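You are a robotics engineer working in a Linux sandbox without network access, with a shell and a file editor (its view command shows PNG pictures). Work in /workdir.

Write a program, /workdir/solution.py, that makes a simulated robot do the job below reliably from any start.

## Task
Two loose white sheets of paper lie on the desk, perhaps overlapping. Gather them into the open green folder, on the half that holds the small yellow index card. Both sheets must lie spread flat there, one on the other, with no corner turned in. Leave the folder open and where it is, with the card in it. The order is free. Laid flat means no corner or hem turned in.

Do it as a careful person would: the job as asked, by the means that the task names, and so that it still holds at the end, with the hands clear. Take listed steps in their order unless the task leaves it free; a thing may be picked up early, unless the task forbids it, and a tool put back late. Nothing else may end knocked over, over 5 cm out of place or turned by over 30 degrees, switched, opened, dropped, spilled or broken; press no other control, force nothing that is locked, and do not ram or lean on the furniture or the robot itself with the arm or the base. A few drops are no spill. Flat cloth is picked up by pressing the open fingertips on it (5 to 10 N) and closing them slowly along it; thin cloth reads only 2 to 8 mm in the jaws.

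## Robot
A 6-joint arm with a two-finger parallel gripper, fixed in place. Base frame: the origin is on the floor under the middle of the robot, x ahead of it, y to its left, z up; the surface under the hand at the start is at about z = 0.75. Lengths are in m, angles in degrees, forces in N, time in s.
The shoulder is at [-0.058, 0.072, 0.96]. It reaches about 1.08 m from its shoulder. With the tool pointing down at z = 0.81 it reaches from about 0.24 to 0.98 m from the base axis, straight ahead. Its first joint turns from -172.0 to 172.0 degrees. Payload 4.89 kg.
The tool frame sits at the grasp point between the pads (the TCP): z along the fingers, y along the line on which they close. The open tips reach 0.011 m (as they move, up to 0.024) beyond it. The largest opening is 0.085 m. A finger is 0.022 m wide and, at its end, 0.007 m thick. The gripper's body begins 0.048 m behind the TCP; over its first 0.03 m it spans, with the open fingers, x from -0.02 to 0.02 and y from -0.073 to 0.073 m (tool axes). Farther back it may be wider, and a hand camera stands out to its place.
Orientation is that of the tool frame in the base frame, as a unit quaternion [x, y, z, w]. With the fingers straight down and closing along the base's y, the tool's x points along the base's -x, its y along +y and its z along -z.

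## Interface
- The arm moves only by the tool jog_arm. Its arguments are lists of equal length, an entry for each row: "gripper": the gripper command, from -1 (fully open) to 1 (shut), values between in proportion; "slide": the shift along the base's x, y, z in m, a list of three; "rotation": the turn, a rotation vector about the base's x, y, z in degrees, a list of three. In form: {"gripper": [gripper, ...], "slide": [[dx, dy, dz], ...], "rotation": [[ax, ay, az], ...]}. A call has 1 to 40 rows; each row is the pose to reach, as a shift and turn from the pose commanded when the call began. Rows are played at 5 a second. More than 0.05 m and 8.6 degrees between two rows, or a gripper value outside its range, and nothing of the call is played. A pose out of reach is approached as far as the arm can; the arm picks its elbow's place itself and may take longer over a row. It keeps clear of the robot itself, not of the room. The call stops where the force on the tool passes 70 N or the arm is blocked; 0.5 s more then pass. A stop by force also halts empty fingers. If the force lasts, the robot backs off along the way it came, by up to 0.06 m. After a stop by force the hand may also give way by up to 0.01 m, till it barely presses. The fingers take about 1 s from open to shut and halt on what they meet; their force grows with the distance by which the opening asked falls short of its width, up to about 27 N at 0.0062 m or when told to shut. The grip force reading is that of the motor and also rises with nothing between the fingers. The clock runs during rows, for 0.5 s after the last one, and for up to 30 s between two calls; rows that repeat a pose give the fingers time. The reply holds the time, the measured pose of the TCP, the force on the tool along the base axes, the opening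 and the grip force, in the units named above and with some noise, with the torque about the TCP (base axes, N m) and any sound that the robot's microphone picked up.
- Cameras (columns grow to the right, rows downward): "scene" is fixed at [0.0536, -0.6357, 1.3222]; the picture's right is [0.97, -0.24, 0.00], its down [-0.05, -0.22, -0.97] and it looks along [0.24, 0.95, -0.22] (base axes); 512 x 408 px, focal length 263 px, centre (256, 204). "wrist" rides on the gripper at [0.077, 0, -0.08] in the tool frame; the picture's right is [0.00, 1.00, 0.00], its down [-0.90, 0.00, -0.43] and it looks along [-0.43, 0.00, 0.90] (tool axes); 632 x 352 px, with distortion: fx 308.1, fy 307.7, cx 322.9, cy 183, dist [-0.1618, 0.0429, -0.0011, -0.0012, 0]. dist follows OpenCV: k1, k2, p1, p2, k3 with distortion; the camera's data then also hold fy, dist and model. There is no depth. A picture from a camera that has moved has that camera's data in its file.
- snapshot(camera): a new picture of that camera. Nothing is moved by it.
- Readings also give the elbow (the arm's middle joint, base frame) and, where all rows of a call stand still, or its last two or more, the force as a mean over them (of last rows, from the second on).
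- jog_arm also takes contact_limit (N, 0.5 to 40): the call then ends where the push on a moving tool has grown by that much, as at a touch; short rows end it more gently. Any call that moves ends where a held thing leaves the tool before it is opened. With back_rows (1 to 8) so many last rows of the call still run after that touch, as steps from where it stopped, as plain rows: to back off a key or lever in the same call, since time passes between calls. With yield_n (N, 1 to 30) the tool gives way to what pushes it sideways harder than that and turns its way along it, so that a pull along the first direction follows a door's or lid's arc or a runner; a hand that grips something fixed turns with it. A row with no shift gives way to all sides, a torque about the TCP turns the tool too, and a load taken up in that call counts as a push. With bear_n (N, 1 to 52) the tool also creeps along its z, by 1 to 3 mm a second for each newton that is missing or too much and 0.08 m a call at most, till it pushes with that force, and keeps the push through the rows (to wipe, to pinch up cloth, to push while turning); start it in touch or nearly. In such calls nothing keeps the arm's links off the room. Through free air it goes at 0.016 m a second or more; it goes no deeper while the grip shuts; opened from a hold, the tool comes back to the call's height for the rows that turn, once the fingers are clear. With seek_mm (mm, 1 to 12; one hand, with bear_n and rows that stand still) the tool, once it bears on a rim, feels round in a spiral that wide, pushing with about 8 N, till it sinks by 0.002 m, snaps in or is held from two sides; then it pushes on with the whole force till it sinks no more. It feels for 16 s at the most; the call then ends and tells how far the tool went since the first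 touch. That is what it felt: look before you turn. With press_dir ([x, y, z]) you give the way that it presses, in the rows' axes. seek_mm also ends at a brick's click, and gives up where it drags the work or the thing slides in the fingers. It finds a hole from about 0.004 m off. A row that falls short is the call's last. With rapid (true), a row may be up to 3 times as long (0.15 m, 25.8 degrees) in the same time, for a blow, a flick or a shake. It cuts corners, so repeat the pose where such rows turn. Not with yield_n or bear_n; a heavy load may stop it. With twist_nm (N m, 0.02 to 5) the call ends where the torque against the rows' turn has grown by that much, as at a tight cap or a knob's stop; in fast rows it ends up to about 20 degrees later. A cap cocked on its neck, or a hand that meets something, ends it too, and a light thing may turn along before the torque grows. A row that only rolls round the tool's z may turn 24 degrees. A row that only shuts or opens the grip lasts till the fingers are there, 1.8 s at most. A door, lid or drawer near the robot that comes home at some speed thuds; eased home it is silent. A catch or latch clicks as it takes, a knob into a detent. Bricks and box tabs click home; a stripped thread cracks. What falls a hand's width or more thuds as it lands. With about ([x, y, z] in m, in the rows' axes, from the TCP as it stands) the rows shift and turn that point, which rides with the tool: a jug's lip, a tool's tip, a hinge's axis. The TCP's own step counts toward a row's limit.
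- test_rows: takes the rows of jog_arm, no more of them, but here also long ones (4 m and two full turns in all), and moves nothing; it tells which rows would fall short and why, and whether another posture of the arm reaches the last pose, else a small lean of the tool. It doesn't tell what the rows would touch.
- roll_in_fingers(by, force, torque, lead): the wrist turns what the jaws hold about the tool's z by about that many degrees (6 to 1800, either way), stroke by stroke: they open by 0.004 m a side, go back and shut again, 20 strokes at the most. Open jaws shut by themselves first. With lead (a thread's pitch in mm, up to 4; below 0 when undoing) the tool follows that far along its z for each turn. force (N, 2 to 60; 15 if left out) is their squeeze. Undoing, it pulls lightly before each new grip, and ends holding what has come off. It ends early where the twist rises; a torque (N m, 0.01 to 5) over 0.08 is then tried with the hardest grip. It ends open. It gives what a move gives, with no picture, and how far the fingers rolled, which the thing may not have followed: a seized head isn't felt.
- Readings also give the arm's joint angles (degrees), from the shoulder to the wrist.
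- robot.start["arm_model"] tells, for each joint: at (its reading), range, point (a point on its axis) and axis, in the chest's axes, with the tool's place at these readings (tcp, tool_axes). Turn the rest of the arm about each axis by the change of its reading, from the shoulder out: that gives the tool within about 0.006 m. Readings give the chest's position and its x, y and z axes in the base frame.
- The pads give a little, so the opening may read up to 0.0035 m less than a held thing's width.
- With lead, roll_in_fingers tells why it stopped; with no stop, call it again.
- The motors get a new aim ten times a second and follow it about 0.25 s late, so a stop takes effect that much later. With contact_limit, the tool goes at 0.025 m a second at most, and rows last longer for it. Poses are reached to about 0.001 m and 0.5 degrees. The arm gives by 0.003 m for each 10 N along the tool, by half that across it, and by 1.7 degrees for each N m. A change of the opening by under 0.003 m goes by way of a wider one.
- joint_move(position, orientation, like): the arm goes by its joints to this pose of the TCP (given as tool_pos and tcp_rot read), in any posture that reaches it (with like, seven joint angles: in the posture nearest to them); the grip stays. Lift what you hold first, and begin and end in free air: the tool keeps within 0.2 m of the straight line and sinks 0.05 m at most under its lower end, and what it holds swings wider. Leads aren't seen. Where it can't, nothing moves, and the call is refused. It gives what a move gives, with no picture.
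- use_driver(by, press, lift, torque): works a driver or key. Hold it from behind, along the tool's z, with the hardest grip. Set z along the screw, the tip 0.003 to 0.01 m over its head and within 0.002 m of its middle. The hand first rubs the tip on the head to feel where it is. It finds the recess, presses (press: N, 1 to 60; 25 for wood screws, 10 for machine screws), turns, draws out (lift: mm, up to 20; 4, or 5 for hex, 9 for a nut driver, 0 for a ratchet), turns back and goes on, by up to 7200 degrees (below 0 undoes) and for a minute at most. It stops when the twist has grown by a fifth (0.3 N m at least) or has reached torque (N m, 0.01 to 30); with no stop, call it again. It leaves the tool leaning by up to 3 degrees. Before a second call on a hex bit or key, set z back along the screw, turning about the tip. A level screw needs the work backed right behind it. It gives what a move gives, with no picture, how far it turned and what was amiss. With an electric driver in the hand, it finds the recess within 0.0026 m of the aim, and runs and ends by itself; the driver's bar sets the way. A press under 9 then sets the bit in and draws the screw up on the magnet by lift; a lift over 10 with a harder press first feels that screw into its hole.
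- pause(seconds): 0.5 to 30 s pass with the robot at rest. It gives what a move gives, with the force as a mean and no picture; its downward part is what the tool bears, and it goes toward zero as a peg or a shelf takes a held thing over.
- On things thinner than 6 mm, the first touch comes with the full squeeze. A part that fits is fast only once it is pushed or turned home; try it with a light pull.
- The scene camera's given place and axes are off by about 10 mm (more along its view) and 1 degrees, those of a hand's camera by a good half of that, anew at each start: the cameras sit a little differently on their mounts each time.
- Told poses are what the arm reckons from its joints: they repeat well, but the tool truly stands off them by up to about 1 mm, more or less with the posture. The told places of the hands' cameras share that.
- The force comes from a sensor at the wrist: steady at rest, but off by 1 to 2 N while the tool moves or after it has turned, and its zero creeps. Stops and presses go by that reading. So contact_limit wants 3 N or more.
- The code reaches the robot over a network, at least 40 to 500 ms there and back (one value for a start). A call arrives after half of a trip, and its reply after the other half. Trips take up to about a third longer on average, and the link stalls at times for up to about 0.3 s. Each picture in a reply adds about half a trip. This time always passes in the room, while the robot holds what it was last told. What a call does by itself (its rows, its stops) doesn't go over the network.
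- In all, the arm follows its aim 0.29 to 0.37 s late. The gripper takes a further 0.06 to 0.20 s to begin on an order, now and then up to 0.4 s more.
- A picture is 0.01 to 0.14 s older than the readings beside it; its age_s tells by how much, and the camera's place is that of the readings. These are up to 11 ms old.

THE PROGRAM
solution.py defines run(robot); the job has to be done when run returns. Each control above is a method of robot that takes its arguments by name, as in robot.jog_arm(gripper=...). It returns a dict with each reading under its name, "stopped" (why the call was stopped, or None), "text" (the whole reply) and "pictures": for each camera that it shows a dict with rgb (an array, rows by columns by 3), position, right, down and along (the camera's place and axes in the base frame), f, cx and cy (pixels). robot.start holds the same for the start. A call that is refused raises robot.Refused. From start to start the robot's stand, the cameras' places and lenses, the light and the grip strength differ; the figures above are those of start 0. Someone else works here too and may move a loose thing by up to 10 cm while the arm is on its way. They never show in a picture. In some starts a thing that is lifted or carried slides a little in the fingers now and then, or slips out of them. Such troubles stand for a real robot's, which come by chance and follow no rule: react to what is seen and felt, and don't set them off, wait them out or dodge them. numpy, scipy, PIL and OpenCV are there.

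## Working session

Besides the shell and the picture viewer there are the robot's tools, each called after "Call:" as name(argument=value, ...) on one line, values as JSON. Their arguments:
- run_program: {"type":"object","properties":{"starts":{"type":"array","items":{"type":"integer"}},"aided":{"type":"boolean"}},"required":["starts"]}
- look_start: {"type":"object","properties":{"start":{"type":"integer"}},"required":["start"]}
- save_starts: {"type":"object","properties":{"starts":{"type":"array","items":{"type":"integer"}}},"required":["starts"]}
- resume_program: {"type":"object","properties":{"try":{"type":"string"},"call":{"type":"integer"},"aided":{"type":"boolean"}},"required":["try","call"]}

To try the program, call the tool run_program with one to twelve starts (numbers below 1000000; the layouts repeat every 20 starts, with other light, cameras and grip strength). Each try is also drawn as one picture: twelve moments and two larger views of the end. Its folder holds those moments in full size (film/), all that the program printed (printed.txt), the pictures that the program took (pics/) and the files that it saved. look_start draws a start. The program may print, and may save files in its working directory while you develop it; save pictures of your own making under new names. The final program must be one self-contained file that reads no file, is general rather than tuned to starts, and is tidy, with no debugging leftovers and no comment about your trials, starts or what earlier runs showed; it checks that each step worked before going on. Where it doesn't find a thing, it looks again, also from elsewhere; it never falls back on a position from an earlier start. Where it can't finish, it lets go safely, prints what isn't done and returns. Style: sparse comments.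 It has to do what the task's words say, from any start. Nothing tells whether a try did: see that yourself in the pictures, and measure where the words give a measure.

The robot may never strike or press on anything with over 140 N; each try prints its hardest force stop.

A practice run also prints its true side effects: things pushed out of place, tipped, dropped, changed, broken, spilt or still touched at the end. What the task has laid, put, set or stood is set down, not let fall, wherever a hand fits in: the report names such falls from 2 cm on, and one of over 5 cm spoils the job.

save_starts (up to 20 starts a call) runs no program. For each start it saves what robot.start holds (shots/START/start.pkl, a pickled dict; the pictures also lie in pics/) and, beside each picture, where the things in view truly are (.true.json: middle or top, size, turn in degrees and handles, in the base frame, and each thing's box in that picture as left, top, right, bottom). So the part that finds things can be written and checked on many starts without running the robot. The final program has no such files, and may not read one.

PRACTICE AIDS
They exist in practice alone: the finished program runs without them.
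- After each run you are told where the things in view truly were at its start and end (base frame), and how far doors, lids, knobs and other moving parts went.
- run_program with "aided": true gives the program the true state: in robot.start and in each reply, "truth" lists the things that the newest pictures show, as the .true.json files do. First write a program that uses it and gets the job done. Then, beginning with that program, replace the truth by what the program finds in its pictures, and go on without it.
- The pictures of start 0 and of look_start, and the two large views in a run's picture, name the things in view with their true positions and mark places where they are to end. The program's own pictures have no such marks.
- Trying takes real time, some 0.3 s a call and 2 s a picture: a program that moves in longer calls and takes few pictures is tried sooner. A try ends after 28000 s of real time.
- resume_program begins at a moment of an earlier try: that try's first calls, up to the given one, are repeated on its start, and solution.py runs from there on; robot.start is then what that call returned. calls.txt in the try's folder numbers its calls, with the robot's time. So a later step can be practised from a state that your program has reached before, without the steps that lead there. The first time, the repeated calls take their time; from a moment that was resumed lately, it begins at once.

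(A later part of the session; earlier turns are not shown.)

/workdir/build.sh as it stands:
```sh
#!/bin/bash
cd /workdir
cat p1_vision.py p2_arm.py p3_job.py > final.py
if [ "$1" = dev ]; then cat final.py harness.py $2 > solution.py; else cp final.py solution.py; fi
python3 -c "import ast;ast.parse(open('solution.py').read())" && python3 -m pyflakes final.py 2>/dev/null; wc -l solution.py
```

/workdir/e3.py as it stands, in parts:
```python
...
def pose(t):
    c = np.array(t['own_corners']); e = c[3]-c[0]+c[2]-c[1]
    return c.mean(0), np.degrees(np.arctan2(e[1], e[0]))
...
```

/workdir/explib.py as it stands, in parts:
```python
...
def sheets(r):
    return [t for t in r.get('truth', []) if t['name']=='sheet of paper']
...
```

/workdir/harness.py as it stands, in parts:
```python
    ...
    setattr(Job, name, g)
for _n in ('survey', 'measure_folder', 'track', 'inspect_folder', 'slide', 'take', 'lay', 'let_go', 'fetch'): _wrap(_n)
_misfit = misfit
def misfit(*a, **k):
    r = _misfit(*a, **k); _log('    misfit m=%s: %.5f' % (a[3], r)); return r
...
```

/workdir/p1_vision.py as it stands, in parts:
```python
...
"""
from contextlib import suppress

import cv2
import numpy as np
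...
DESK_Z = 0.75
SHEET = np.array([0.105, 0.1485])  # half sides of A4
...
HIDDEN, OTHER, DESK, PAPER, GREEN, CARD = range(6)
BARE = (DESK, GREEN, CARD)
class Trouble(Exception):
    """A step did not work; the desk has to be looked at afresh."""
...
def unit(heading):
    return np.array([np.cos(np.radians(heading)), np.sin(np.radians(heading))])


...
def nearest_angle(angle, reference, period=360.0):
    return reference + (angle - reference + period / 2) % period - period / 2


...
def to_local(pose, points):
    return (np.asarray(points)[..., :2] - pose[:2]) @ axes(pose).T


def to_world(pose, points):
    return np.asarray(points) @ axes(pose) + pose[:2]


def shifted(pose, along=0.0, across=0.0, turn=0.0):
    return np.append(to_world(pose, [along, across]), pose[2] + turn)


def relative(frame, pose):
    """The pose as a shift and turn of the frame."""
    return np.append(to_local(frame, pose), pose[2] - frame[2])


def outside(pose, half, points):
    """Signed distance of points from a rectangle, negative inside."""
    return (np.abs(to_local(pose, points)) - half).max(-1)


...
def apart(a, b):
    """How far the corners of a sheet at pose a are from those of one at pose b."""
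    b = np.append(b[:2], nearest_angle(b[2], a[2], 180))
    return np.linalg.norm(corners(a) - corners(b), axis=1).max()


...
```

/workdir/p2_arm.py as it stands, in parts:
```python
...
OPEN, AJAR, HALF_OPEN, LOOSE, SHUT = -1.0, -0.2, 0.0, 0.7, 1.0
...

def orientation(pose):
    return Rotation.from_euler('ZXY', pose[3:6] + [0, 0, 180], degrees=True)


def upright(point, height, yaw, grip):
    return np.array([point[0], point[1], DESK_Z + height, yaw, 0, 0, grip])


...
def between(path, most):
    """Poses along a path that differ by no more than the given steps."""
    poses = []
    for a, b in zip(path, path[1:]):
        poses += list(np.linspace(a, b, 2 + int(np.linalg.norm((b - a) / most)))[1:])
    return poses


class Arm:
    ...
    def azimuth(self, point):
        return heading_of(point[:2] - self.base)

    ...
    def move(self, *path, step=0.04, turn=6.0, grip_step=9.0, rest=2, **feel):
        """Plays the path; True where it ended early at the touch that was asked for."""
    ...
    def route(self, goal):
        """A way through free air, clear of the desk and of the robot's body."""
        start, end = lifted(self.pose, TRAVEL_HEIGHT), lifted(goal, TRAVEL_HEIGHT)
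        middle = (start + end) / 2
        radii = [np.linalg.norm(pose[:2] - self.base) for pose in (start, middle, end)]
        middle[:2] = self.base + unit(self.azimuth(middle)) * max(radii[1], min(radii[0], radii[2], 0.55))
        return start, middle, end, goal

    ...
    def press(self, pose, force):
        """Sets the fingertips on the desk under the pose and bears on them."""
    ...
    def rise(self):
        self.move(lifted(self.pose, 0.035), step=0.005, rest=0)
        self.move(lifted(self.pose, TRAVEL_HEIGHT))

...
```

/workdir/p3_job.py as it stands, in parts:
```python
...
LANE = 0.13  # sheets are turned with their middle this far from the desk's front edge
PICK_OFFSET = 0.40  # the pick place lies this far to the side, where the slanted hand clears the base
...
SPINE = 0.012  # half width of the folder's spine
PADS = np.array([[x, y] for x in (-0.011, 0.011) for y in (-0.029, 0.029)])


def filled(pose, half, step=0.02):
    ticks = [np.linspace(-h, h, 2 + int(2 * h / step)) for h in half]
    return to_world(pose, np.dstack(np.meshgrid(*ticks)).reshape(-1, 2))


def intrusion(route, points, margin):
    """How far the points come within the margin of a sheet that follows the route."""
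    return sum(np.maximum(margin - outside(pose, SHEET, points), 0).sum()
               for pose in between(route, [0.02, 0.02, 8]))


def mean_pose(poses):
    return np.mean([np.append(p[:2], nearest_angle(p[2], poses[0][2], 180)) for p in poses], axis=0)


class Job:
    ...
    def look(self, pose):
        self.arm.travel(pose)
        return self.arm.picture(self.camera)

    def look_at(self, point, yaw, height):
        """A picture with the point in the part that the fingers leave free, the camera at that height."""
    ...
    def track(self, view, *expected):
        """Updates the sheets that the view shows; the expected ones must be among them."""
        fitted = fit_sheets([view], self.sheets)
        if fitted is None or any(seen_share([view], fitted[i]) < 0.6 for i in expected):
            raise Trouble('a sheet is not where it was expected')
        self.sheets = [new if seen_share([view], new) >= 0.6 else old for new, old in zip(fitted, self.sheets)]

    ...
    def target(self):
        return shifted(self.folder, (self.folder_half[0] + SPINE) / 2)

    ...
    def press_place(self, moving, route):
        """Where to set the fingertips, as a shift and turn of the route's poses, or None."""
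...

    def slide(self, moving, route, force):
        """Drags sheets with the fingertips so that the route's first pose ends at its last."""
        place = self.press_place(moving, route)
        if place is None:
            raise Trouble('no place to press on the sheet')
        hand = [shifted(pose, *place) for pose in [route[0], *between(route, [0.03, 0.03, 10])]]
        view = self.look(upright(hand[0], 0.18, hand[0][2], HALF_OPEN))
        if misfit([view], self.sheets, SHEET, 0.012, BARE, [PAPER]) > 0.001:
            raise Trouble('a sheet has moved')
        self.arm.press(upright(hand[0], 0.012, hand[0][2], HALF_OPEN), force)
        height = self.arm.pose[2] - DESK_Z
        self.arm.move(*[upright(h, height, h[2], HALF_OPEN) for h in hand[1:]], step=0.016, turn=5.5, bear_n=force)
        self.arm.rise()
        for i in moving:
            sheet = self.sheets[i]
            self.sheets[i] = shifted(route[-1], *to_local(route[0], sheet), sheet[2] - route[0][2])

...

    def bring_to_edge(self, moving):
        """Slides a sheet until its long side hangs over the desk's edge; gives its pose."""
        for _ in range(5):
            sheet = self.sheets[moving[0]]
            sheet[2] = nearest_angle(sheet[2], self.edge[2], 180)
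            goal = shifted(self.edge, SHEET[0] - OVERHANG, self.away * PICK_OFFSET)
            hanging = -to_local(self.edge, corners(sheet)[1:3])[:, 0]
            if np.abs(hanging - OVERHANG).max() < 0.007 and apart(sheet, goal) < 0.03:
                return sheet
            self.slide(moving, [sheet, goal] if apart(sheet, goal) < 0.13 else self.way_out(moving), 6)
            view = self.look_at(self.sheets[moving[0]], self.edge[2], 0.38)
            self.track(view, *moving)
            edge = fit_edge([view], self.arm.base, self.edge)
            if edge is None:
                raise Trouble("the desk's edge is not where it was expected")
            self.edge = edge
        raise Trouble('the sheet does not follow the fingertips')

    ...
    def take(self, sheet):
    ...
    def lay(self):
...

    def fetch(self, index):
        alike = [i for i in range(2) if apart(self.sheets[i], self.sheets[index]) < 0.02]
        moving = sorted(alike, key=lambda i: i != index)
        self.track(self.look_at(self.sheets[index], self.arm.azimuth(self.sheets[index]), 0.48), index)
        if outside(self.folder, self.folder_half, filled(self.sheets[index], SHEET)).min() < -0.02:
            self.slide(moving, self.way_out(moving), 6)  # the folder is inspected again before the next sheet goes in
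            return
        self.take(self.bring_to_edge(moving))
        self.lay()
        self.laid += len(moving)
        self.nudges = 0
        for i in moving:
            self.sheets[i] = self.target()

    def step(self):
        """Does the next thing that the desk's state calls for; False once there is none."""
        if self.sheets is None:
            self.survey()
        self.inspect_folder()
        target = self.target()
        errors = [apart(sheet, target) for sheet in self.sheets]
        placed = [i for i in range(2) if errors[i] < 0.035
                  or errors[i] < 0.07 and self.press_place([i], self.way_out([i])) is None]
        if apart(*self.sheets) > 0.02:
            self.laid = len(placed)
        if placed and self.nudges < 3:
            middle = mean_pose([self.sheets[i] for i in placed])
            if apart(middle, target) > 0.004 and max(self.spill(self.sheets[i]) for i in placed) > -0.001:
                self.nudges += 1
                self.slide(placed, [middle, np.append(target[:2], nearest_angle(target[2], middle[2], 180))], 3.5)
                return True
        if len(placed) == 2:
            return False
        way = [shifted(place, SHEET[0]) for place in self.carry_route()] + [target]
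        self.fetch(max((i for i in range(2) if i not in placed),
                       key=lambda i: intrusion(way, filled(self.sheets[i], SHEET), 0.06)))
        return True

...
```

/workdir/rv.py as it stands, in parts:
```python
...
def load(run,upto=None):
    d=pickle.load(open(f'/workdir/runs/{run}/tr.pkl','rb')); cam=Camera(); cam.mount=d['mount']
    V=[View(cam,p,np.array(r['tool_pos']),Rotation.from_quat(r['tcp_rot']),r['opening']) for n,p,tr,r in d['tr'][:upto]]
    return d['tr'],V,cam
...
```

```bash
cd /workdir && python3 - <<'EOF'
s=open('p3_job.py').read()
s=s.replace('''PADS = np.array([[x, y] for x in (-0.011, 0.011) for y in (-0.029, 0.029)])
''','''PADS = np.array([[x, y] for x in (-0.011, 0.011) for y in (-0.029, 0.029)])  # both fingertips, half open
PAD = np.array([[x, y] for x in (-0.011, 0.011) for y in (0, 0.008)])  # one fingertip, from its inner face
''')
s=s.replace('''def mean_pose(poses):''','''def carried(route, pose):
    """The route of a thing at the pose that moves along with the given route."""
    return [shifted(step, *relative(route[0], pose)) for step in route]


def overlap(a, b):
    return (outside(a, SHEET, filled(b, SHEET, 0.005)) < 0).mean()


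def mean_pose(poses):''')
s=s.replace('''               for pose in between(route, [0.02, 0.02, 8]))''','''               for pose in between(route, [0.02, 0.02, 8]) or route)''')
a=s.index("    def slide(self"); b=s.index("    def bring_to_edge")
s=s[:a]+'''    def bear_on(self, hand, grip, force):
        """Makes sure that the sheets are still there and presses on them; gives the tool's height."""
        view = self.look(upright(hand, 0.18, hand[2], grip))
        if misfit([view], self.sheets, SHEET, 0.012, BARE, [PAPER]) > 0.001:
            raise Trouble('a sheet has moved')
        self.arm.press(upright(hand, 0.012, hand[2], grip), force)
        return self.arm.pose[2] - DESK_Z

    def slide(self, moving, route, force):
        """Drags sheets with the fingertips so that the route's first pose ends at its last."""
        place = self.press_place(moving, route)
        if place is None:
            raise Trouble('no place to press on the sheet')
        hand = [shifted(pose, *place) for pose in [route[0], *between(route, [0.03, 0.03, 10])]]
        height = self.bear_on(hand[0], HALF_OPEN, force)
        self.arm.move(*[upright(h, height, h[2], HALF_OPEN) for h in hand[1:]], step=0.016, turn=5.5, bear_n=force)
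        self.arm.rise()
        for i in moving:
            self.sheets[i] = carried(route, self.sheets[i])[-1]

    def crowding(self, route):
        """How much a sheet on the route would run into the folder and the things on the desk."""
        return intrusion(route, self.clutter, 0.05) + 20 * intrusion(route, filled(self.folder, self.folder_half), 0.015)

    def way_out(self, moving):
        """A route to the front of the desk and along it to the pick place that keeps off the other things."""
        def cost(route):
            return (sum(self.crowding(carried(route, other)) if i in moving else intrusion(route, filled(other, SHEET), 0.015)
                        for i, other in enumerate(self.sheets))
                    + 0.1 * np.linalg.norm(np.diff(route, axis=0)[:, :2], axis=1).sum())

        sheet, goal = self.sheets[moving[0]], shifted(self.edge, LANE, self.away * PICK_OFFSET)
        sheet[2] = nearest_angle(sheet[2], goal[2], 180)
        shifts = [aside * unit(self.edge[2] + 90) for aside in (0, -0.02, 0.02, -0.05, 0.05)]
        shifts += [out * unit(self.folder[2]) for out in (0.1, 0.2)]
        routes = []
        for shift in shifts:
            first = sheet + np.append(shift, 0)
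            for drift in (0, -0.06, 0.06, -0.15, 0.15):
                lane = to_world(self.edge, [LANE, to_local(self.edge, first)[1] + drift])
                routes.append([sheet, first, np.append(lane, sheet[2]), goal])
        return min(routes, key=cost)

    def straddles(self):
        """Hand poses and openings that put the fingers on different sheets, where their outlines cross."""
        a, b = self.sheets
        spots = filled(mean_pose(self.sheets), SHEET + 0.05, 0.003)
        spots = spots[(np.abs([outside(a, SHEET, spots), outside(b, SHEET, spots)]).max(0) < 0.03)
                      & (to_local(self.edge, spots)[:, 0] > 0.07) & (outside(self.folder, self.folder_half, spots) > 0.07)
                      & (np.linalg.norm(spots - self.arm.base, axis=1) < 0.92)]
        for yaw, width in product(np.arange(0, 360, 10), (0.024, 0.038, 0.052)) if len(spots) else ():
            pad = to_world(np.array([0, 0, yaw]), PAD + [0, width / 2])
            room = np.min([np.minimum(0.005 - outside(own, SHEET, at).max(1), outside(other, SHEET, at).min(1))
                           for own, other, at in ((a, b, spots[:, None] + pad), (b, a, spots[:, None] - pad))], axis=0)
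            if room.max() > 0.004:
                yield np.append(spots[room.argmax()], yaw), width

    def part(self):
        """Overlapping sheets cling, so a finger is set on each and the hand opened; False where none fits."""
        options = []
        for (hand, width), bias in product(self.straddles(), (-1, 0, 1)):
            stroke = np.append((0.08 - width) / 2 * unit(hand[2] + 90), 0)
            ends = [self.sheets[0] + (bias + 1) * stroke, self.sheets[1] + (bias - 1) * stroke]
            if overlap(*ends) < overlap(*self.sheets) - 0.03 and to_local(self.edge, ends)[:, 0].min() > 0.08:
                cost = overlap(*ends) + 0.3 * sum(self.crowding([end]) for end in ends)
                options.append((cost, hand, width, hand + bias * stroke, ends))
        if not options:
            return False
        _, hand, width, end, ends = min(options, key=lambda option: option[0])
        hand[2] = nearest_angle(hand[2], self.arm.azimuth(hand), 180)
        height = self.bear_on(hand, grip_for(width), 6)
        self.arm.move(upright(end, height - 0.008, hand[2], grip_for(0.08)), grip_step=0.08, bear_n=6)
        self.arm.rise()
        self.sheets = ends
        return True

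'''+s[b:]
a=s.index("    def fetch(self"); b=s.index("    def step(self")
s=s[:a]+'''    def fetch(self, index):
        """Takes a sheet one stage on: off the folder, off the other sheet, or into its place."""
        self.track(self.look_at(self.sheets[index], self.arm.azimuth(self.sheets[index]), 0.48), index)
        sheet = self.sheets[index]
        on_folder = outside(self.folder, self.folder_half, filled(sheet, SHEET)).min() < -0.02
        together = apart(*self.sheets) < 0.03 if on_folder else overlap(*self.sheets) > 0.1
        if together and not on_folder and self.part():
            return
        inward = unit(nearest_angle(sheet[2], self.edge[2], 180))
        moving = sorted(range(2), key=lambda i: self.sheets[i][:2] @ inward) if together else [index]
        if on_folder:
            self.slide(moving, self.way_out(moving), 6)
            return
        self.take(self.bring_to_edge(moving))
        self.lay()
        self.laid += len(moving)
        self.nudges = 0
        for i in moving:
            self.sheets[i] = self.target()

'''+s[b:]
open('p3_job.py','w').write(s)
s=open('p2_arm.py').read()
s=s.replace('''def orientation(pose):''','''def grip_for(opening):
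    return 1 - 2 * opening / 0.085


def orientation(pose):''')
open('p2_arm.py','w').write(s)
s=open('p1_vision.py').read()
s=s.replace("from contextlib import suppress\n","from contextlib import suppress\nfrom itertools import product\n")
open('p1_vision.py','w').write(s)
h=open('harness.py').read()
h=h.replace("'let_go', 'fetch'","'let_go', 'fetch', 'part'")
open('harness.py','w').write(h)
EOF
cat > f_resume.py <<'EOF'

_run3 = _run
def _run(p):
    print(sorted(p.start))
    p.start = {'arm_model': {'point': [[0.06, 0, 0]]}, 'chest position': [0, 0, 0], **p.start}
    _run3(p)
EOF
./build.sh dev f_resume.py; python3 -c "
import pickle; d=pickle.load(open('shots/22/start.pkl','rb')); print(d['arm_model']['point'][0], d['chest position'])"
```

```text
1030 solution.py
[0.06, 0.0, 0.0] [-0.0001, -0.0, 0.9601]
```

Call:
resume_program(try="012_start22", call=74, aided=true)

```text
start 22: the program ran to its end; ended at 522 s after 177 calls; force stops 0; side effects: none; picture: runs/014_start22/film.png
truly, at the start (base frame, m): sheet of paper middle [0.633, 0.47, 0.751], its own corners [[0.455, 0.433, 0.75], [0.608, 0.29, 0.75], [0.811, 0.508, 0.752], [0.657, 0.651, 0.751]], 100% lying open; open folder top [0.372, 0.679, 0.751], turned -19.0 degrees; sheet of paper middle [0.778, 0.323, 0.751], its own corners [[0.601, 0.285, 0.75], [0.756, 0.143, 0.75], [0.956, 0.362, 0.751], [0.801, 0.504, 0.752]], 100% lying open; right monitor power key middle [0.824, 0.024, 0.866], slid to -0.0 (shut 0.0, open 0.002); right monitor brighter key middle [0.844, 0.041, 0.867], slid to -0.0 (shut 0.0, open 0.002); right monitor dimmer key middle [0.86, 0.055, 0.868], slid to -0.0 (shut 0.0, open 0.002)
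truly, at the end (base frame, m): sheet of paper middle [0.371, 0.678, 0.753], its own corners [[0.223, 0.572, 0.752], [0.421, 0.503, 0.752], [0.52, 0.783, 0.752], [0.322, 0.852, 0.752]], 100% lying open; open folder top [0.372, 0.679, 0.751], turned -19.0 degrees; sheet of paper middle [0.371, 0.679, 0.752], its own corners [[0.223, 0.572, 0.751], [0.422, 0.505, 0.751], [0.518, 0.786, 0.752], [0.319, 0.853, 0.751]], 100% lying open; green folder middle [0.367, 0.68, 0.753], turned -19.0 degrees; folder cover middle [0.141, 0.758, 0.751], turned to 180.0 degrees (shut 0.0, open 180.0); left monitor screen middle [0.517, 0.948, 1.003], turned to 0.0 degrees (shut 0.0, open 12.0)
truly, parts that move: right monitor power key slides from 0 (shut) to 2 (open) mm: -0 at the start, -0 to -0 on the way, -0 at the end; right monitor brighter key slides from 0 (shut) to 2 (open) mm: -0 at the start, -0 to -0 on the way, -0 at the end; right monitor dimmer key slides from 0 (shut) to 2 (open) mm: -0 at the start, -0 to -0 on the way, -0 at the end; folder cover turns from 0 (shut) to 180 (open) degrees: 180 at the start, 180 to 180 on the way, 180 at the end; left monitor screen turns from 0 (shut) to 12 (open) degrees: 0 at the start, 0 to 0 on the way, 0 at the end; left monitor dimmer key slides from 0 (shut) to 2 (open) mm: -0 at the start, -0 to -0 on the way, -0 at the end; left monitor brighter key slides from 0 (shut) to 2 (open) mm: -0 at the start, -0 to -0 on the way, -0 at the end; left monitor power key slides from 0 (shut) to 2 (open) mm: -0 at the start, -0 to -0 on the way, -0 at the end
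['arm_model', 'chest axes', 'chest position', 'elbow', 'finger_force', 'force', 'joint angles', "joints allow a turn about the tool's z of", 'mean force', 'opening', 'pictures', 'stopped', 'tcp_rot', 'text', 'time', 'tool_pos', 'truth', 'wrist_torque']
Both sheets lie in the folder.
```

```bash
cd /workdir && cat runs/014_start22/log.txt | cut -c1-200 | grep -v "^    #" | grep -v "misfit.*0.00000" | grep -v "^track" | grep -v "^  est" | sed 's/top 0.75[0-9] op 1.00//g' | head -80; awk '/^lay/{f=1} /^inspect/{f=0} f' runs/014_start22/log.txt | cut -c1-140 | head -16
```

```text
survey []
  pic 0 #2  S(0.6320 0.3975 -14.9)  S(0.5580 0.3910 -35.5)  fold [0.372, 0.679] -19.0
  pic 1 #4  S(0.6320 0.3975 -14.9)  S(0.5580 0.3910 -35.5)  fold [0.372, 0.679] -19.0
  pic 2 #6  S(0.6320 0.3975 -14.9)  S(0.5580 0.3910 -35.5)  fold [0.372, 0.679] -19.0
measure_folder []
  pic 3 #10  S(0.6320 0.3975 -14.9)  S(0.5580 0.3910 -35.5)  fold [0.372, 0.679] -19.0 card [0.372, 0.679] -45.0
  pic 4 #13  S(0.6320 0.3975 -14.9)  S(0.5580 0.3910 -35.5)  fold [0.372, 0.679] -19.0 card [0.372, 0.679] -45.0
inspect_folder []
  pic 5 #16  S(0.6320 0.3975 -14.9)  S(0.5580 0.3910 -35.5)  fold [0.372, 0.679] -19.0 card [0.372, 0.679] -45.0
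fetch [0]
  pic 6 #19  S(0.6320 0.3975 -14.9)  S(0.5580 0.3910 -35.5)  fold [0.372, 0.679] -19.0
part []
  pic 7 #21  S(0.6320 0.3975 -14.9)  S(0.5580 0.3910 -35.5)  fold [0.372, 0.679] -19.0
inspect_folder []
  pic 8 #30  S(0.6562 0.4065 -14.3)  S(0.5605 0.3915 -35.3)  fold [0.372, 0.679] -19.0 card [0.372, 0.679] -45.0
fetch [0]
  pic 9 #33  S(0.6562 0.4065 -14.3)  S(0.5605 0.3915 -35.3)  fold [0.372, 0.679] -19.0
part []
  pic 10 #35  S(0.6562 0.4065 -14.3)  S(0.5605 0.3915 -35.3)  fold [0.372, 0.679] -19.0 card [0.372, 0.679] -45.0
inspect_folder []
  pic 11 #44  S(0.6975 0.4055 -14.9)  S(0.5593 0.3915 -35.2)  fold [0.372, 0.679] -19.0 card [0.372, 0.679] -45.0
fetch [0]
  pic 12 #47  S(0.6975 0.4055 -14.9)  S(0.5593 0.3915 -35.2)  fold [0.372, 0.679] -19.0
part []
  pic 13 #49  S(0.6975 0.4055 -14.9)  S(0.5593 0.3915 -35.2)  fold [0.372, 0.679] -19.0 card [0.372, 0.679] -45.0
inspect_folder []
  pic 14 #58  S(0.7153 0.4113 -17.6)  S(0.5340 0.3812 -34.6)  fold [0.372, 0.679] -19.0 card [0.372, 0.679] -45.0
fetch [0]
  pic 15 #61  S(0.7153 0.4113 -17.6)  S(0.5340 0.3812 -34.6)  fold [0.372, 0.679] -19.0
part []
  pic 16 #63  S(0.7153 0.4113 -17.6)  S(0.5340 0.3812 -34.6)  fold [0.372, 0.679] -19.0
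inspect_folder []
  pic 17 #72  S(0.7340 0.4175 -20.1)  S(0.5100 0.3708 -33.7)  fold [0.372, 0.679] -19.0 card [0.372, 0.679] -45.0
fetch [0]
  pic 18 #75  S(0.7340 0.4175 -20.1)  S(0.5100 0.3708 -33.7)  fold [0.372, 0.679] -19.0
slide [[0], [[0.509, 0.372, -33.633], [0.509, 0.372, -33.633], [0.359, 0.221, -33.633], [0.603, -0.021, 45.13]], 6]
  pic 19 #77  S(0.7340 0.4175 -20.1)  S(0.5100 0.3708 -33.7)  fold [0.372, 0.679] -19.0 card [0.372, 0.679] -45.0
  pic 20 #87  S(0.7240 0.4103 -19.3)  S(0.6032 -0.0227 45.0)  fold [0.372, 0.679] -19.0
slide [[0], [[0.603, -0.021, 45.101], [0.554, -0.071, 45.153]], 6]
  pic 21 #89  S(0.7240 0.4103 -19.3)  S(0.6032 -0.0227 45.0)  fold [0.372, 0.679] -19.0
  pic 22 #98  S(0.7240 0.4103 -19.3)  S(0.5535 -0.0720 45.6)  fold [0.372, 0.679] -19.0
    misfit m=0.005: 0.00008
take [[0.554, -0.071, 45.65]]
lay []
  pic 23 #108  S(0.7237 0.4107 -19.6)  S(0.5480 0.5320 -20.4) top 0.805 op 0.97 fold [0.372, 0.679] -19.0 card [0.372, 0.679] -45.0
    trailing None
let_go []
inspect_folder []
  pic 24 #119  S(0.7237 0.4107 -19.6)  S(0.3685 0.6785 -20.0)  fold [0.372, 0.679] -19.0 card [0.372, 0.679] -45.0
fetch [1]
  pic 25 #122  S(0.7237 0.4107 -19.6)  S(0.3685 0.6785 -20.0)  fold [0.372, 0.679] -19.0
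slide [[1], [[0.723, 0.412, -19.537], [0.737, 0.398, -19.537], [0.567, 0.014, -19.537], [0.602, -0.022, 45.139]], 6]
  pic 26 #124  S(0.7237 0.4107 -19.6)  S(0.3685 0.6785 -20.0)  fold [0.372, 0.679] -19.0
  pic 27 #134  S(0.6022 -0.0245 45.7)  S(0.3685 0.6785 -20.0)  fold [0.372, 0.679] -19.0
    misfit m=0.005: 0.00008
slide [[1], [[0.603, -0.023, 45.823], [0.554, -0.071, 45.175]], 6]
  pic 28 #136  S(0.6022 -0.0245 45.7)  S(0.3685 0.6785 -20.0)  fold [0.372, 0.679] -19.0
  pic 29 #145  S(0.5535 -0.0730 44.8)  S(0.3685 0.6785 -20.0)  fold [0.372, 0.679] -19.0
take [[0.554, -0.072, 45.148]]
lay []
  pic 30 #155  S(0.5477 0.5302 -21.2) top 0.805 op 0.97 S(0.3685 0.6785 -20.0)  fold [0.372, 0.679] -19.0 card [0.372, 0.679] -45.0
    trailing [-0.0012 -0.003  -0.7754]
let_go []
inspect_folder []
  pic 31 #166  S(0.3692 0.6773 -20.5)  S(0.3685 0.6785 -20.0)  fold [0.372, 0.679] -19.0 card [0.372, 0.679] -45.0
slide [[0, 1], [[0.368, 0.679, -19.959], [0.371, 0.679, -18.779]], 3.5]
  pic 32 #168  S(0.3692 0.6773 -20.5)  S(0.3685 0.6785 -20.0)  fold [0.372, 0.679] -19.0 card [0.372, 0.679] -45.0
inspect_folder []
  pic 33 #177  S(0.3715 0.6775 -19.2)  S(0.3705 0.6790 -18.6)  fold [0.372, 0.679] -19.0 card [0.372, 0.679] -45.0
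lay []
    #105 t=367.0 23 [0.566, -0.0059, 0.7984] F [0.4, -1.1, -2.3] op 0.0012 j [-36, 43, 0, 147, 227, 50, 76]    
    #106 t=372.3 23 [0.3671, 0.2745, 0.7983] F [0.3, -0.5, -2.0] op 0.0012 j [41, 47, 0, 150, 241, 122, 144]    
    #107 t=377.3 22 [0.4544, 0.5654, 0.8081] F [0.3, -1.3, -2.1] op 0.0012 j [52, 48, 0, 111, 206, 115, 138]    
  pic 23 #108  S(0.7237 0.4107 -19.6) top 0.751 op 1.00 S(0.5480 0.5320 -20.4) top 0.805 op 0.97 fold [0.372, 0.679] -19.0 card [0.372, 0.67
    misfit m=0.006: 0.00000
    trailing None
    #109 t=382.1 20 [0.3006, 0.7017, 0.7986] F [0.7, -0.9, -1.6] op 0.0012 j [72, 53, 0, 95, 186, 129, 155]    
    #110 t=384.4 8 [0.2722, 0.712, 0.7847] F [0.3, -1.0, -2.0] op 0.0012 j [75, 55, 0, 94, 185, 131, 158]    
let_go []
    #111 t=385.3 1 [0.2723, 0.712, 0.7848] F [0.2, -1.2, -2.0] op 0.0012 j [75, 55, 0, 94, 185, 131, 158]    
    #112 t=387.1 5 [0.2722, 0.7121, 0.7848] F [0.1, -0.8, -1.7] op 0.0128 j [75, 55, 0, 94, 185, 131, 158]    
    #113 t=389.2 7 [0.2254, 0.7286, 0.7924] F [0.9, -0.6, -2.3] op 0.0128 j [80, 54, 0, 91, 179, 133, 162]    
    #114 t=390.1 1 [0.2254, 0.7285, 0.7923] F [0.6, -1.0, -2.0] op 0.0128 j [80, 54, 0, 91, 179, 133, 162]    
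    #115 t=391.7 5 [0.225, 0.7284, 0.8803] F [0.6, -1.1, -1.7] op 0.0128 j [80, 45, 0, 92, 170, 133, 162]    
lay []
```

View /workdir/runs/014_start22/film.png

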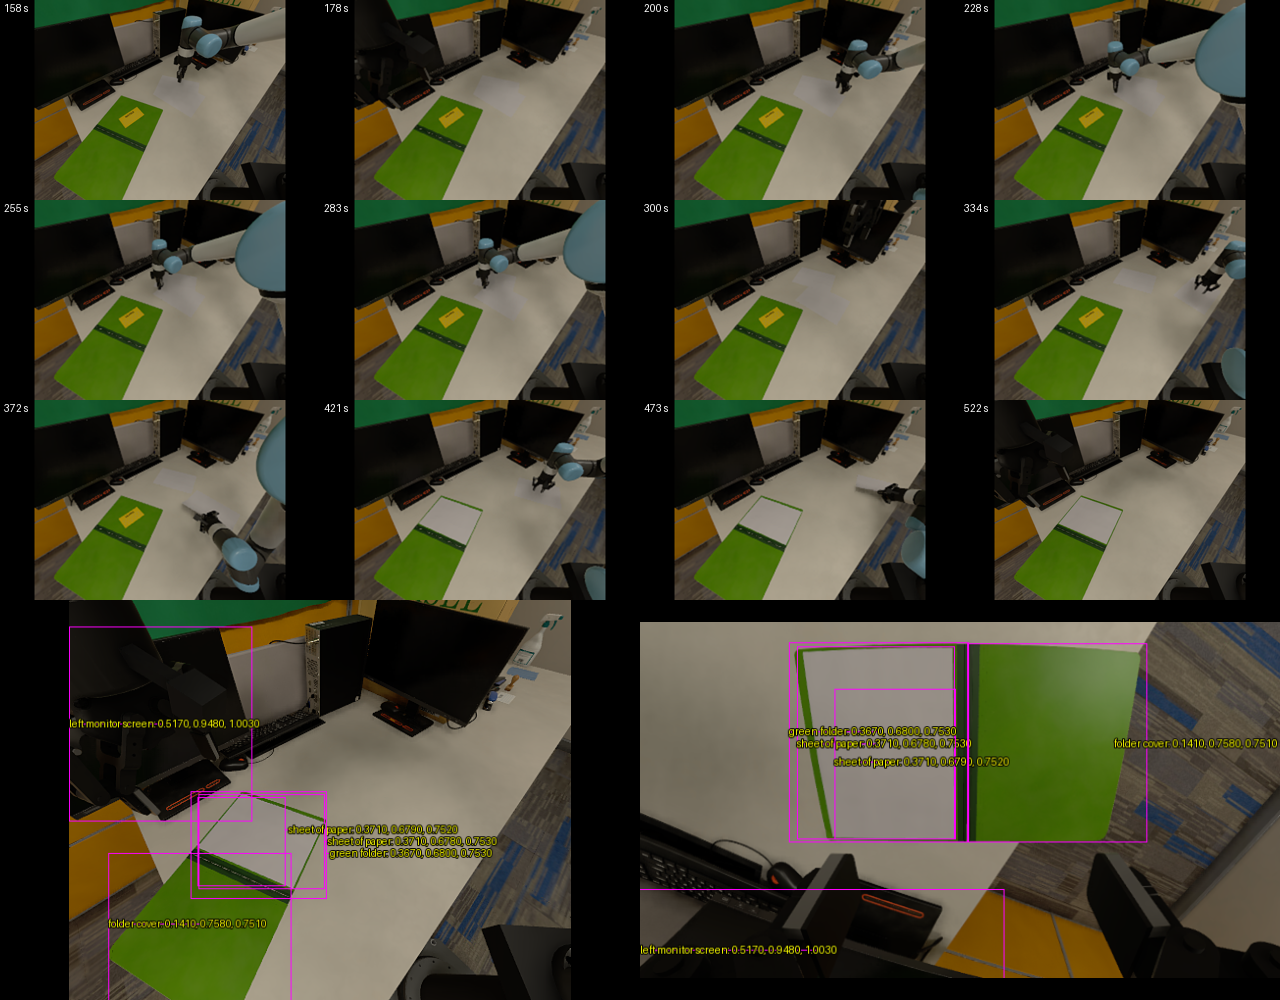

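```bash
cd /workdir && ./build.sh dev
```

```text
1024 solution.py
```

Call:
resume_program(try="012_start22", call=107, aided=true)

```text
start 22: the program ran to its end; ended at 808 s after 381 calls; force stops 0; side effects: sheet on the floor; sheet on the floor; picture: runs/015_start22/film.png
truly, at the start (base frame, m): sheet of paper middle [0.633, 0.47, 0.751], its own corners [[0.455, 0.433, 0.75], [0.608, 0.29, 0.75], [0.811, 0.508, 0.752], [0.657, 0.651, 0.751]], 100% lying open; open folder top [0.372, 0.679, 0.751], turned -19.0 degrees; sheet of paper middle [0.778, 0.323, 0.751], its own corners [[0.601, 0.285, 0.75], [0.756, 0.143, 0.75], [0.956, 0.362, 0.751], [0.801, 0.504, 0.752]], 100% lying open; right monitor power key middle [0.824, 0.024, 0.866], slid to -0.0 (shut 0.0, open 0.002); right monitor brighter key middle [0.844, 0.041, 0.867], slid to -0.0 (shut 0.0, open 0.002); right monitor dimmer key middle [0.86, 0.055, 0.868], slid to -0.0 (shut 0.0, open 0.002)
truly, at the end (base frame, m): sheet of paper middle [0.43, -0.198, 0.001], its own corners [[0.47, -0.375, 0.0], [0.611, -0.219, 0.0], [0.39, -0.02, 0.001], [0.255, -0.171, 0.0]], 100% lying open; open folder top [0.295, 0.648, 0.751], turned -38.0 degrees; sheet of paper middle [0.234, -0.333, 0.001], its own corners [[0.408, -0.377, 0.004], [0.254, -0.514, 0.001], [0.058, -0.291, 0.0], [0.215, -0.153, 0.002]], 100% lying open; folder cover middle [0.104, 0.8, 0.751], turned to 180.0 degrees (shut 0.0, open 180.0); green folder middle [0.291, 0.651, 0.753], turned -38.0 degrees; index card middle [0.295, 0.648, 0.752], turned -64.0 degrees
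truly, parts that move: right monitor power key slides from 0 (shut) to 2 (open) mm: -0 at the start, -0 to -0 on the way, -0 at the end; right monitor brighter key slides from 0 (shut) to 2 (open) mm: -0 at the start, -0 to -0 on the way, -0 at the end; right monitor dimmer key slides from 0 (shut) to 2 (open) mm: -0 at the start, -0 to -0 on the way, -0 at the end; folder cover turns from 0 (shut) to 180 (open) degrees: 180 at the start, 180 to 180 on the way, 180 at the end; left monitor screen turns from 0 (shut) to 12 (open) degrees: 0 at the start, 0 to 0 on the way, 0 at the end; left monitor dimmer key slides from 0 (shut) to 2 (open) mm: -0 at the start, -0 to -0 on the way, -0 at the end; right monitor screen turns from 0 (shut) to 12 (open) degrees: 2.1 at the start, 2.1 to 5.2 on the way, 5.2 at the end; right mouse right button slides from 0 (shut) to 1 (open) mm: -0 at the start, -0 to -0 on the way, -0 at the end
Setback: the arm cannot carry a sheet to the folder.
Setback: a sheet is not where it was expected.
Setback: a sheet is not where it was expected.
Setback: no place to look from.
Setback: no place to look from.
Setback: no place to look from.
Setback: no place to look from.
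Setback: no place to look from.
Not done: the sheets do not both lie in the folder.
```

```bash
cd /workdir; cat runs/015_start22/log.txt | cut -c1-220 | grep -v "^    #" | grep -v "misfit.*0.00000" | grep -v "^track" | grep -v "^  est" | sed 's/top 0.75[0-9] op 1.00//g; s/fold \[.*//' | uniq -f 3 | head -120
```

```text
survey []
  pic 0 #2  S(0.6115 0.0525 64.7)  S(0.6035 -0.0220 43.6)  
measure_folder []
  pic 4 #11  S(0.6115 0.0525 64.7)  S(0.6035 -0.0220 43.6)  
inspect_folder []
  pic 6 #17  S(0.6115 0.0525 64.7)  S(0.6035 -0.0220 43.6)  
fetch [1]
  pic 7 #20  S(0.6115 0.0525 64.7)  S(0.6035 -0.0220 43.6)  
part []
  pic 8 #22  S(0.6115 0.0525 64.7)  S(0.6035 -0.0220 43.6)  
inspect_folder []
  pic 9 #32  S(0.6060 0.0780 64.9)  S(0.6032 -0.0225 43.7)  
fetch [0]
  pic 10 #35  S(0.6060 0.0780 64.9)  S(0.6032 -0.0225 43.7)  
part []
  pic 11 #37  S(0.6060 0.0780 64.9)  S(0.6032 -0.0225 43.7)  
inspect_folder []
  pic 12 #46  S(0.6095 0.1025 64.0)  S(0.6030 -0.0195 44.0)  
fetch [0]
  pic 13 #49  S(0.6095 0.1025 64.0)  S(0.6030 -0.0195 44.0)  
part []
  pic 14 #51  S(0.6095 0.1025 64.0)  S(0.6030 -0.0195 44.0)  
inspect_folder []
  pic 15 #60  S(0.6020 0.1445 62.5)  S(0.6025 -0.0185 44.4)  
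fetch [0]
  pic 16 #63  S(0.6020 0.1445 62.5)  S(0.6025 -0.0185 44.4)  
part []
  pic 17 #65  S(0.6020 0.1445 62.5)  S(0.6025 -0.0185 44.4)  
inspect_folder []
  pic 18 #74  S(0.5965 0.1880 59.4)  S(0.6025 -0.0167 44.3)  
fetch [0]
  pic 19 #77  S(0.5965 0.1880 59.4)  S(0.6025 -0.0167 44.3)  
part []
  pic 20 #79  S(0.5965 0.1880 59.4)  S(0.6025 -0.0167 44.3)  
inspect_folder []
  pic 21 #88  S(0.6060 0.2210 57.2)  S(0.6040 -0.0160 44.0)  
fetch [0]
  pic 22 #91  S(0.6060 0.2210 57.2)  S(0.6040 -0.0160 44.0)  
slide [[0], [[0.604, -0.015, 44.023], [0.553, -0.071, 45.118]], 6]
  pic 23 #93  S(0.6060 0.2210 57.2)  S(0.6040 -0.0160 44.0)  
  pic 24 #102  S(0.6043 0.2182 56.0)  S(0.5530 -0.0720 45.0)  
take [[0.553, -0.071, 45.074]]
    test would fall short: row 17 (row 17: joint 6 at its end (1 is at the shoulder); short by 0.236 m and 1.0 degrees; another p
    test would fall short: row 17 (row 17: joint 6 at its end (1 is at the shoulder); short by 0.148 m and 1.0 degrees; another p
    test would fall short: row 14, 15, 16, 17 (row 14: the arm would meet the robot's body; short by 0.048 m and 0.0 degrees; ano
    test would fall short: row 14, 15 (row 14: joint 4 at its end (1 is at the shoulder); short by 0.119 m and 0.0 degrees; anoth
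!! TROUBLE in take the arm cannot carry a sheet to the folder
!! TROUBLE in fetch the arm cannot carry a sheet to the folder
let_go []
  pic 25 #110  S(0.6043 0.2182 56.0)  S(0.5530 -0.0720 45.0)  
inspect_folder []
  pic 29 #119  S(0.6043 0.2182 56.0)  S(0.5530 -0.0720 45.0)  
fetch [0]
  pic 30 #122  S(0.6043 0.2182 56.0)  S(0.5530 -0.0720 45.0)  
slide [[0], [[0.604, 0.219, 56.187], [0.683, 0.157, 56.187], [0.596, -0.015, 56.187], [0.602, -0.022, 45.097]], 6]
  pic 31 #124  S(0.6043 0.2182 56.0)  S(0.5530 -0.0720 45.0)  
  pic 32 #134  S(0.6018 -0.0235 45.5)  S(0.5422 -0.0928 42.5)  
slide [[0], [[0.602, -0.022, 45.46], [0.554, -0.071, 45.135]], 6]
  pic 33 #136  S(0.6018 -0.0235 45.5)  S(0.5422 -0.0928 42.5)  
  pic 34 #145  S(0.4315 -0.1963 48.0) top 0.015 op 1.00 S(0.2337 -0.3337 41.5) top 0.011 op 1.00 
    misfit m=0.005: 0.06030
!! TROUBLE in track a sheet is not where it was expected
!! TROUBLE in fetch a sheet is not where it was expected
let_go []
  pic 35 #149  S(0.4315 -0.1963 48.0) top 0.015 op 1.00 S(0.2337 -0.3337 41.5) top 0.011 op 1.00 
inspect_folder []
  pic 47 #174  S(0.4315 -0.1963 48.0) top 0.015 op 1.00 S(0.2337 -0.3337 41.5) top 0.011 op 1.00 
fetch [0]
  pic 48 #178  S(0.4315 -0.1963 48.0) top 0.015 op 1.00 S(0.2337 -0.3337 41.5) top 0.011 op 1.00 
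    misfit m=0.005: 0.03345
!! TROUBLE in track a sheet is not where it was expected
!! TROUBLE in fetch a sheet is not where it was expected
let_go []
  pic 49 #182  S(0.4315 -0.1963 48.0) top 0.015 op 1.00 S(0.2337 -0.3337 41.5) top 0.011 op 1.00 
inspect_folder []
  pic 61 #207  S(0.4315 -0.1963 48.0) top 0.015 op 1.00 S(0.2337 -0.3337 41.5) top 0.011 op 1.00 
fetch [0]
    test would fall short: row 3, 4, 5, 6 (row 3: the arm would meet the robot's body; short by 0.063 m and 6.0 degrees; another 
    test would fall short: row 3, 4, 5, 6 (row 3: the arm would meet the robot's body; short by 0.068 m and 7.0 degrees; another 
    test would fall short: row 3, 4, 5, 6 (row 3: the arm would meet the robot's body; short by 0.071 m and 7.0 degrees; another 
    test would fall short: row 3, 4, 5, 6 (row 3: the arm would meet the robot's body; short by 0.069 m and 7.0 degrees; another 
    test would fall short: row 3, 4, 5, 6 (row 3: the arm would meet the robot's body; short by 0.067 m and 7.0 degrees; no clear
    test would fall short: row 3, 4, 5, 6 (row 3: the arm would meet the robot's body; short by 0.064 m and 7.0 degrees; no clear
    test would fall short: row 3, 4, 5, 6 (row 3: the arm would meet the robot's body; short by 0.061 m and 7.0 degrees; no clear
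    test would fall short: row 3, 4, 5, 6 (row 3: the arm would meet the robot's body; short by 0.055 m and 6.0 degrees; no clear
    test would fall short: row 3, 4, 5, 6 (row 3: the arm would meet the robot's body; short by 0.049 m and 6.0 degrees; no clear
    test would fall short: row 3, 4, 5, 6 (row 3: the arm would meet the robot's body; short by 0.042 m and 5.0 degrees; no clear
    test would fall short: row 3, 4, 5, 6 (row 3: the arm would meet the robot's body; short by 0.033 m and 4.0 degrees; no clear
    test would fall short: row 3, 4, 5, 6 (row 3: the arm would meet the robot's body; short by 0.024 m and 3.0 degrees; another 
!! TROUBLE in fetch no place to look from
let_go []
  pic 62 #223  S(0.4315 -0.1963 48.0) top 0.015 op 1.00 S(0.2337 -0.3337 41.5) top 0.011 op 1.00 
inspect_folder []
  pic 73 #247  S(0.4315 -0.1963 48.0) top 0.015 op 1.00 S(0.2337 -0.3337 41.5) top 0.011 op 1.00 
fetch [1]
    test would fall short: row 3, 4, 5, 6 (row 3: the arm would meet the robot's body; short by 0.065 m and 6.0 degrees; another 
    test would fall short: row 3, 4, 5, 6 (row 3: the arm would meet the robot's body; short by 0.073 m and 7.0 degrees; another 
    test would fall short: row 3, 4, 5, 6 (row 3: the arm would meet the robot's body; short by 0.075 m and 7.0 degrees; another 
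    test would fall short: row 3, 4, 5, 6 (row 3: the arm would meet the robot's body; short by 0.076 m and 8.0 degrees; another 
    test would fall short: row 3, 4, 5, 6 (row 3: the arm would meet the robot's body; short by 0.074 m and 8.0 degrees; another 
    test would fall short: row 3, 4, 5, 6 (row 3: the arm would meet the robot's body; short by 0.07 m and 8.0 degrees; no clear 
    test would fall short: row 3, 4, 5, 6 (row 3: the arm would meet the robot's body; short by 0.066 m and 7.0 degrees; no clear
    test would fall short: row 3, 4, 5, 6 (row 3: the arm would meet the robot's body; short by 0.062 m and 7.0 degrees; no clear
    test would fall short: row 3, 4, 5, 6 (row 3: the arm would meet the robot's body; short by 0.055 m and 6.0 degrees; no clear
    test would fall short: row 3, 4, 5, 6 (row 3: the arm would meet the robot's body; short by 0.049 m and 6.0 degrees; no clear
    test would fall short: row 3, 4, 5, 6 (row 3: the arm would meet the robot's body; short by 0.041 m and 5.0 degrees; no clear
    test would fall short: row 3, 4, 5, 6 (row 3: the arm would meet the robot's body; short by 0.031 m and 4.0 degrees; no clear
!! TROUBLE in fetch no place to look from
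let_go []
  pic 74 #263  S(0.4315 -0.1963 48.0) top 0.015 op 1.00 S(0.2337 -0.3337 41.5) top 0.011 op 1.00 
inspect_folder []
  pic 85 #287  S(0.4315 -0.1963 48.0) top 0.015 op 1.00 S(0.2337 -0.3337 41.5) top 0.011 op 1.00 
fetch [0]
    test would fall short: row 3, 4, 5, 6 (row 3: the arm would meet the robot's body; short by 0.095 m and 9.0 degrees; another 
    test would fall short: row 3, 4, 5, 6 (row 3: the arm would meet the robot's body; short by 0.093 m and 9.0 degrees; another 
    test would fall short: row 3, 4, 5, 6 (row 3: the arm would meet the robot's body; short by 0.09 m and 9.0 degrees; another p
    test would fall short: row 3, 4, 5, 6 (row 3: the arm would meet the robot's body; short by 0.085 m and 9.0 degrees; another 
    test would fall short: row 3, 4, 5, 6 (row 3: the arm would meet the robot's body; short by 0.08 m and 9.0 degrees; another p
    test would fall short: row 3, 4, 5, 6 (row 3: the arm would meet the robot's body; short by 0.075 m and 8.0 degrees; no clear
    test would fall short: row 3, 4, 5, 6 (row 3: the arm would meet the robot's body; short by 0.067 m and 8.0 degrees; no clear
```

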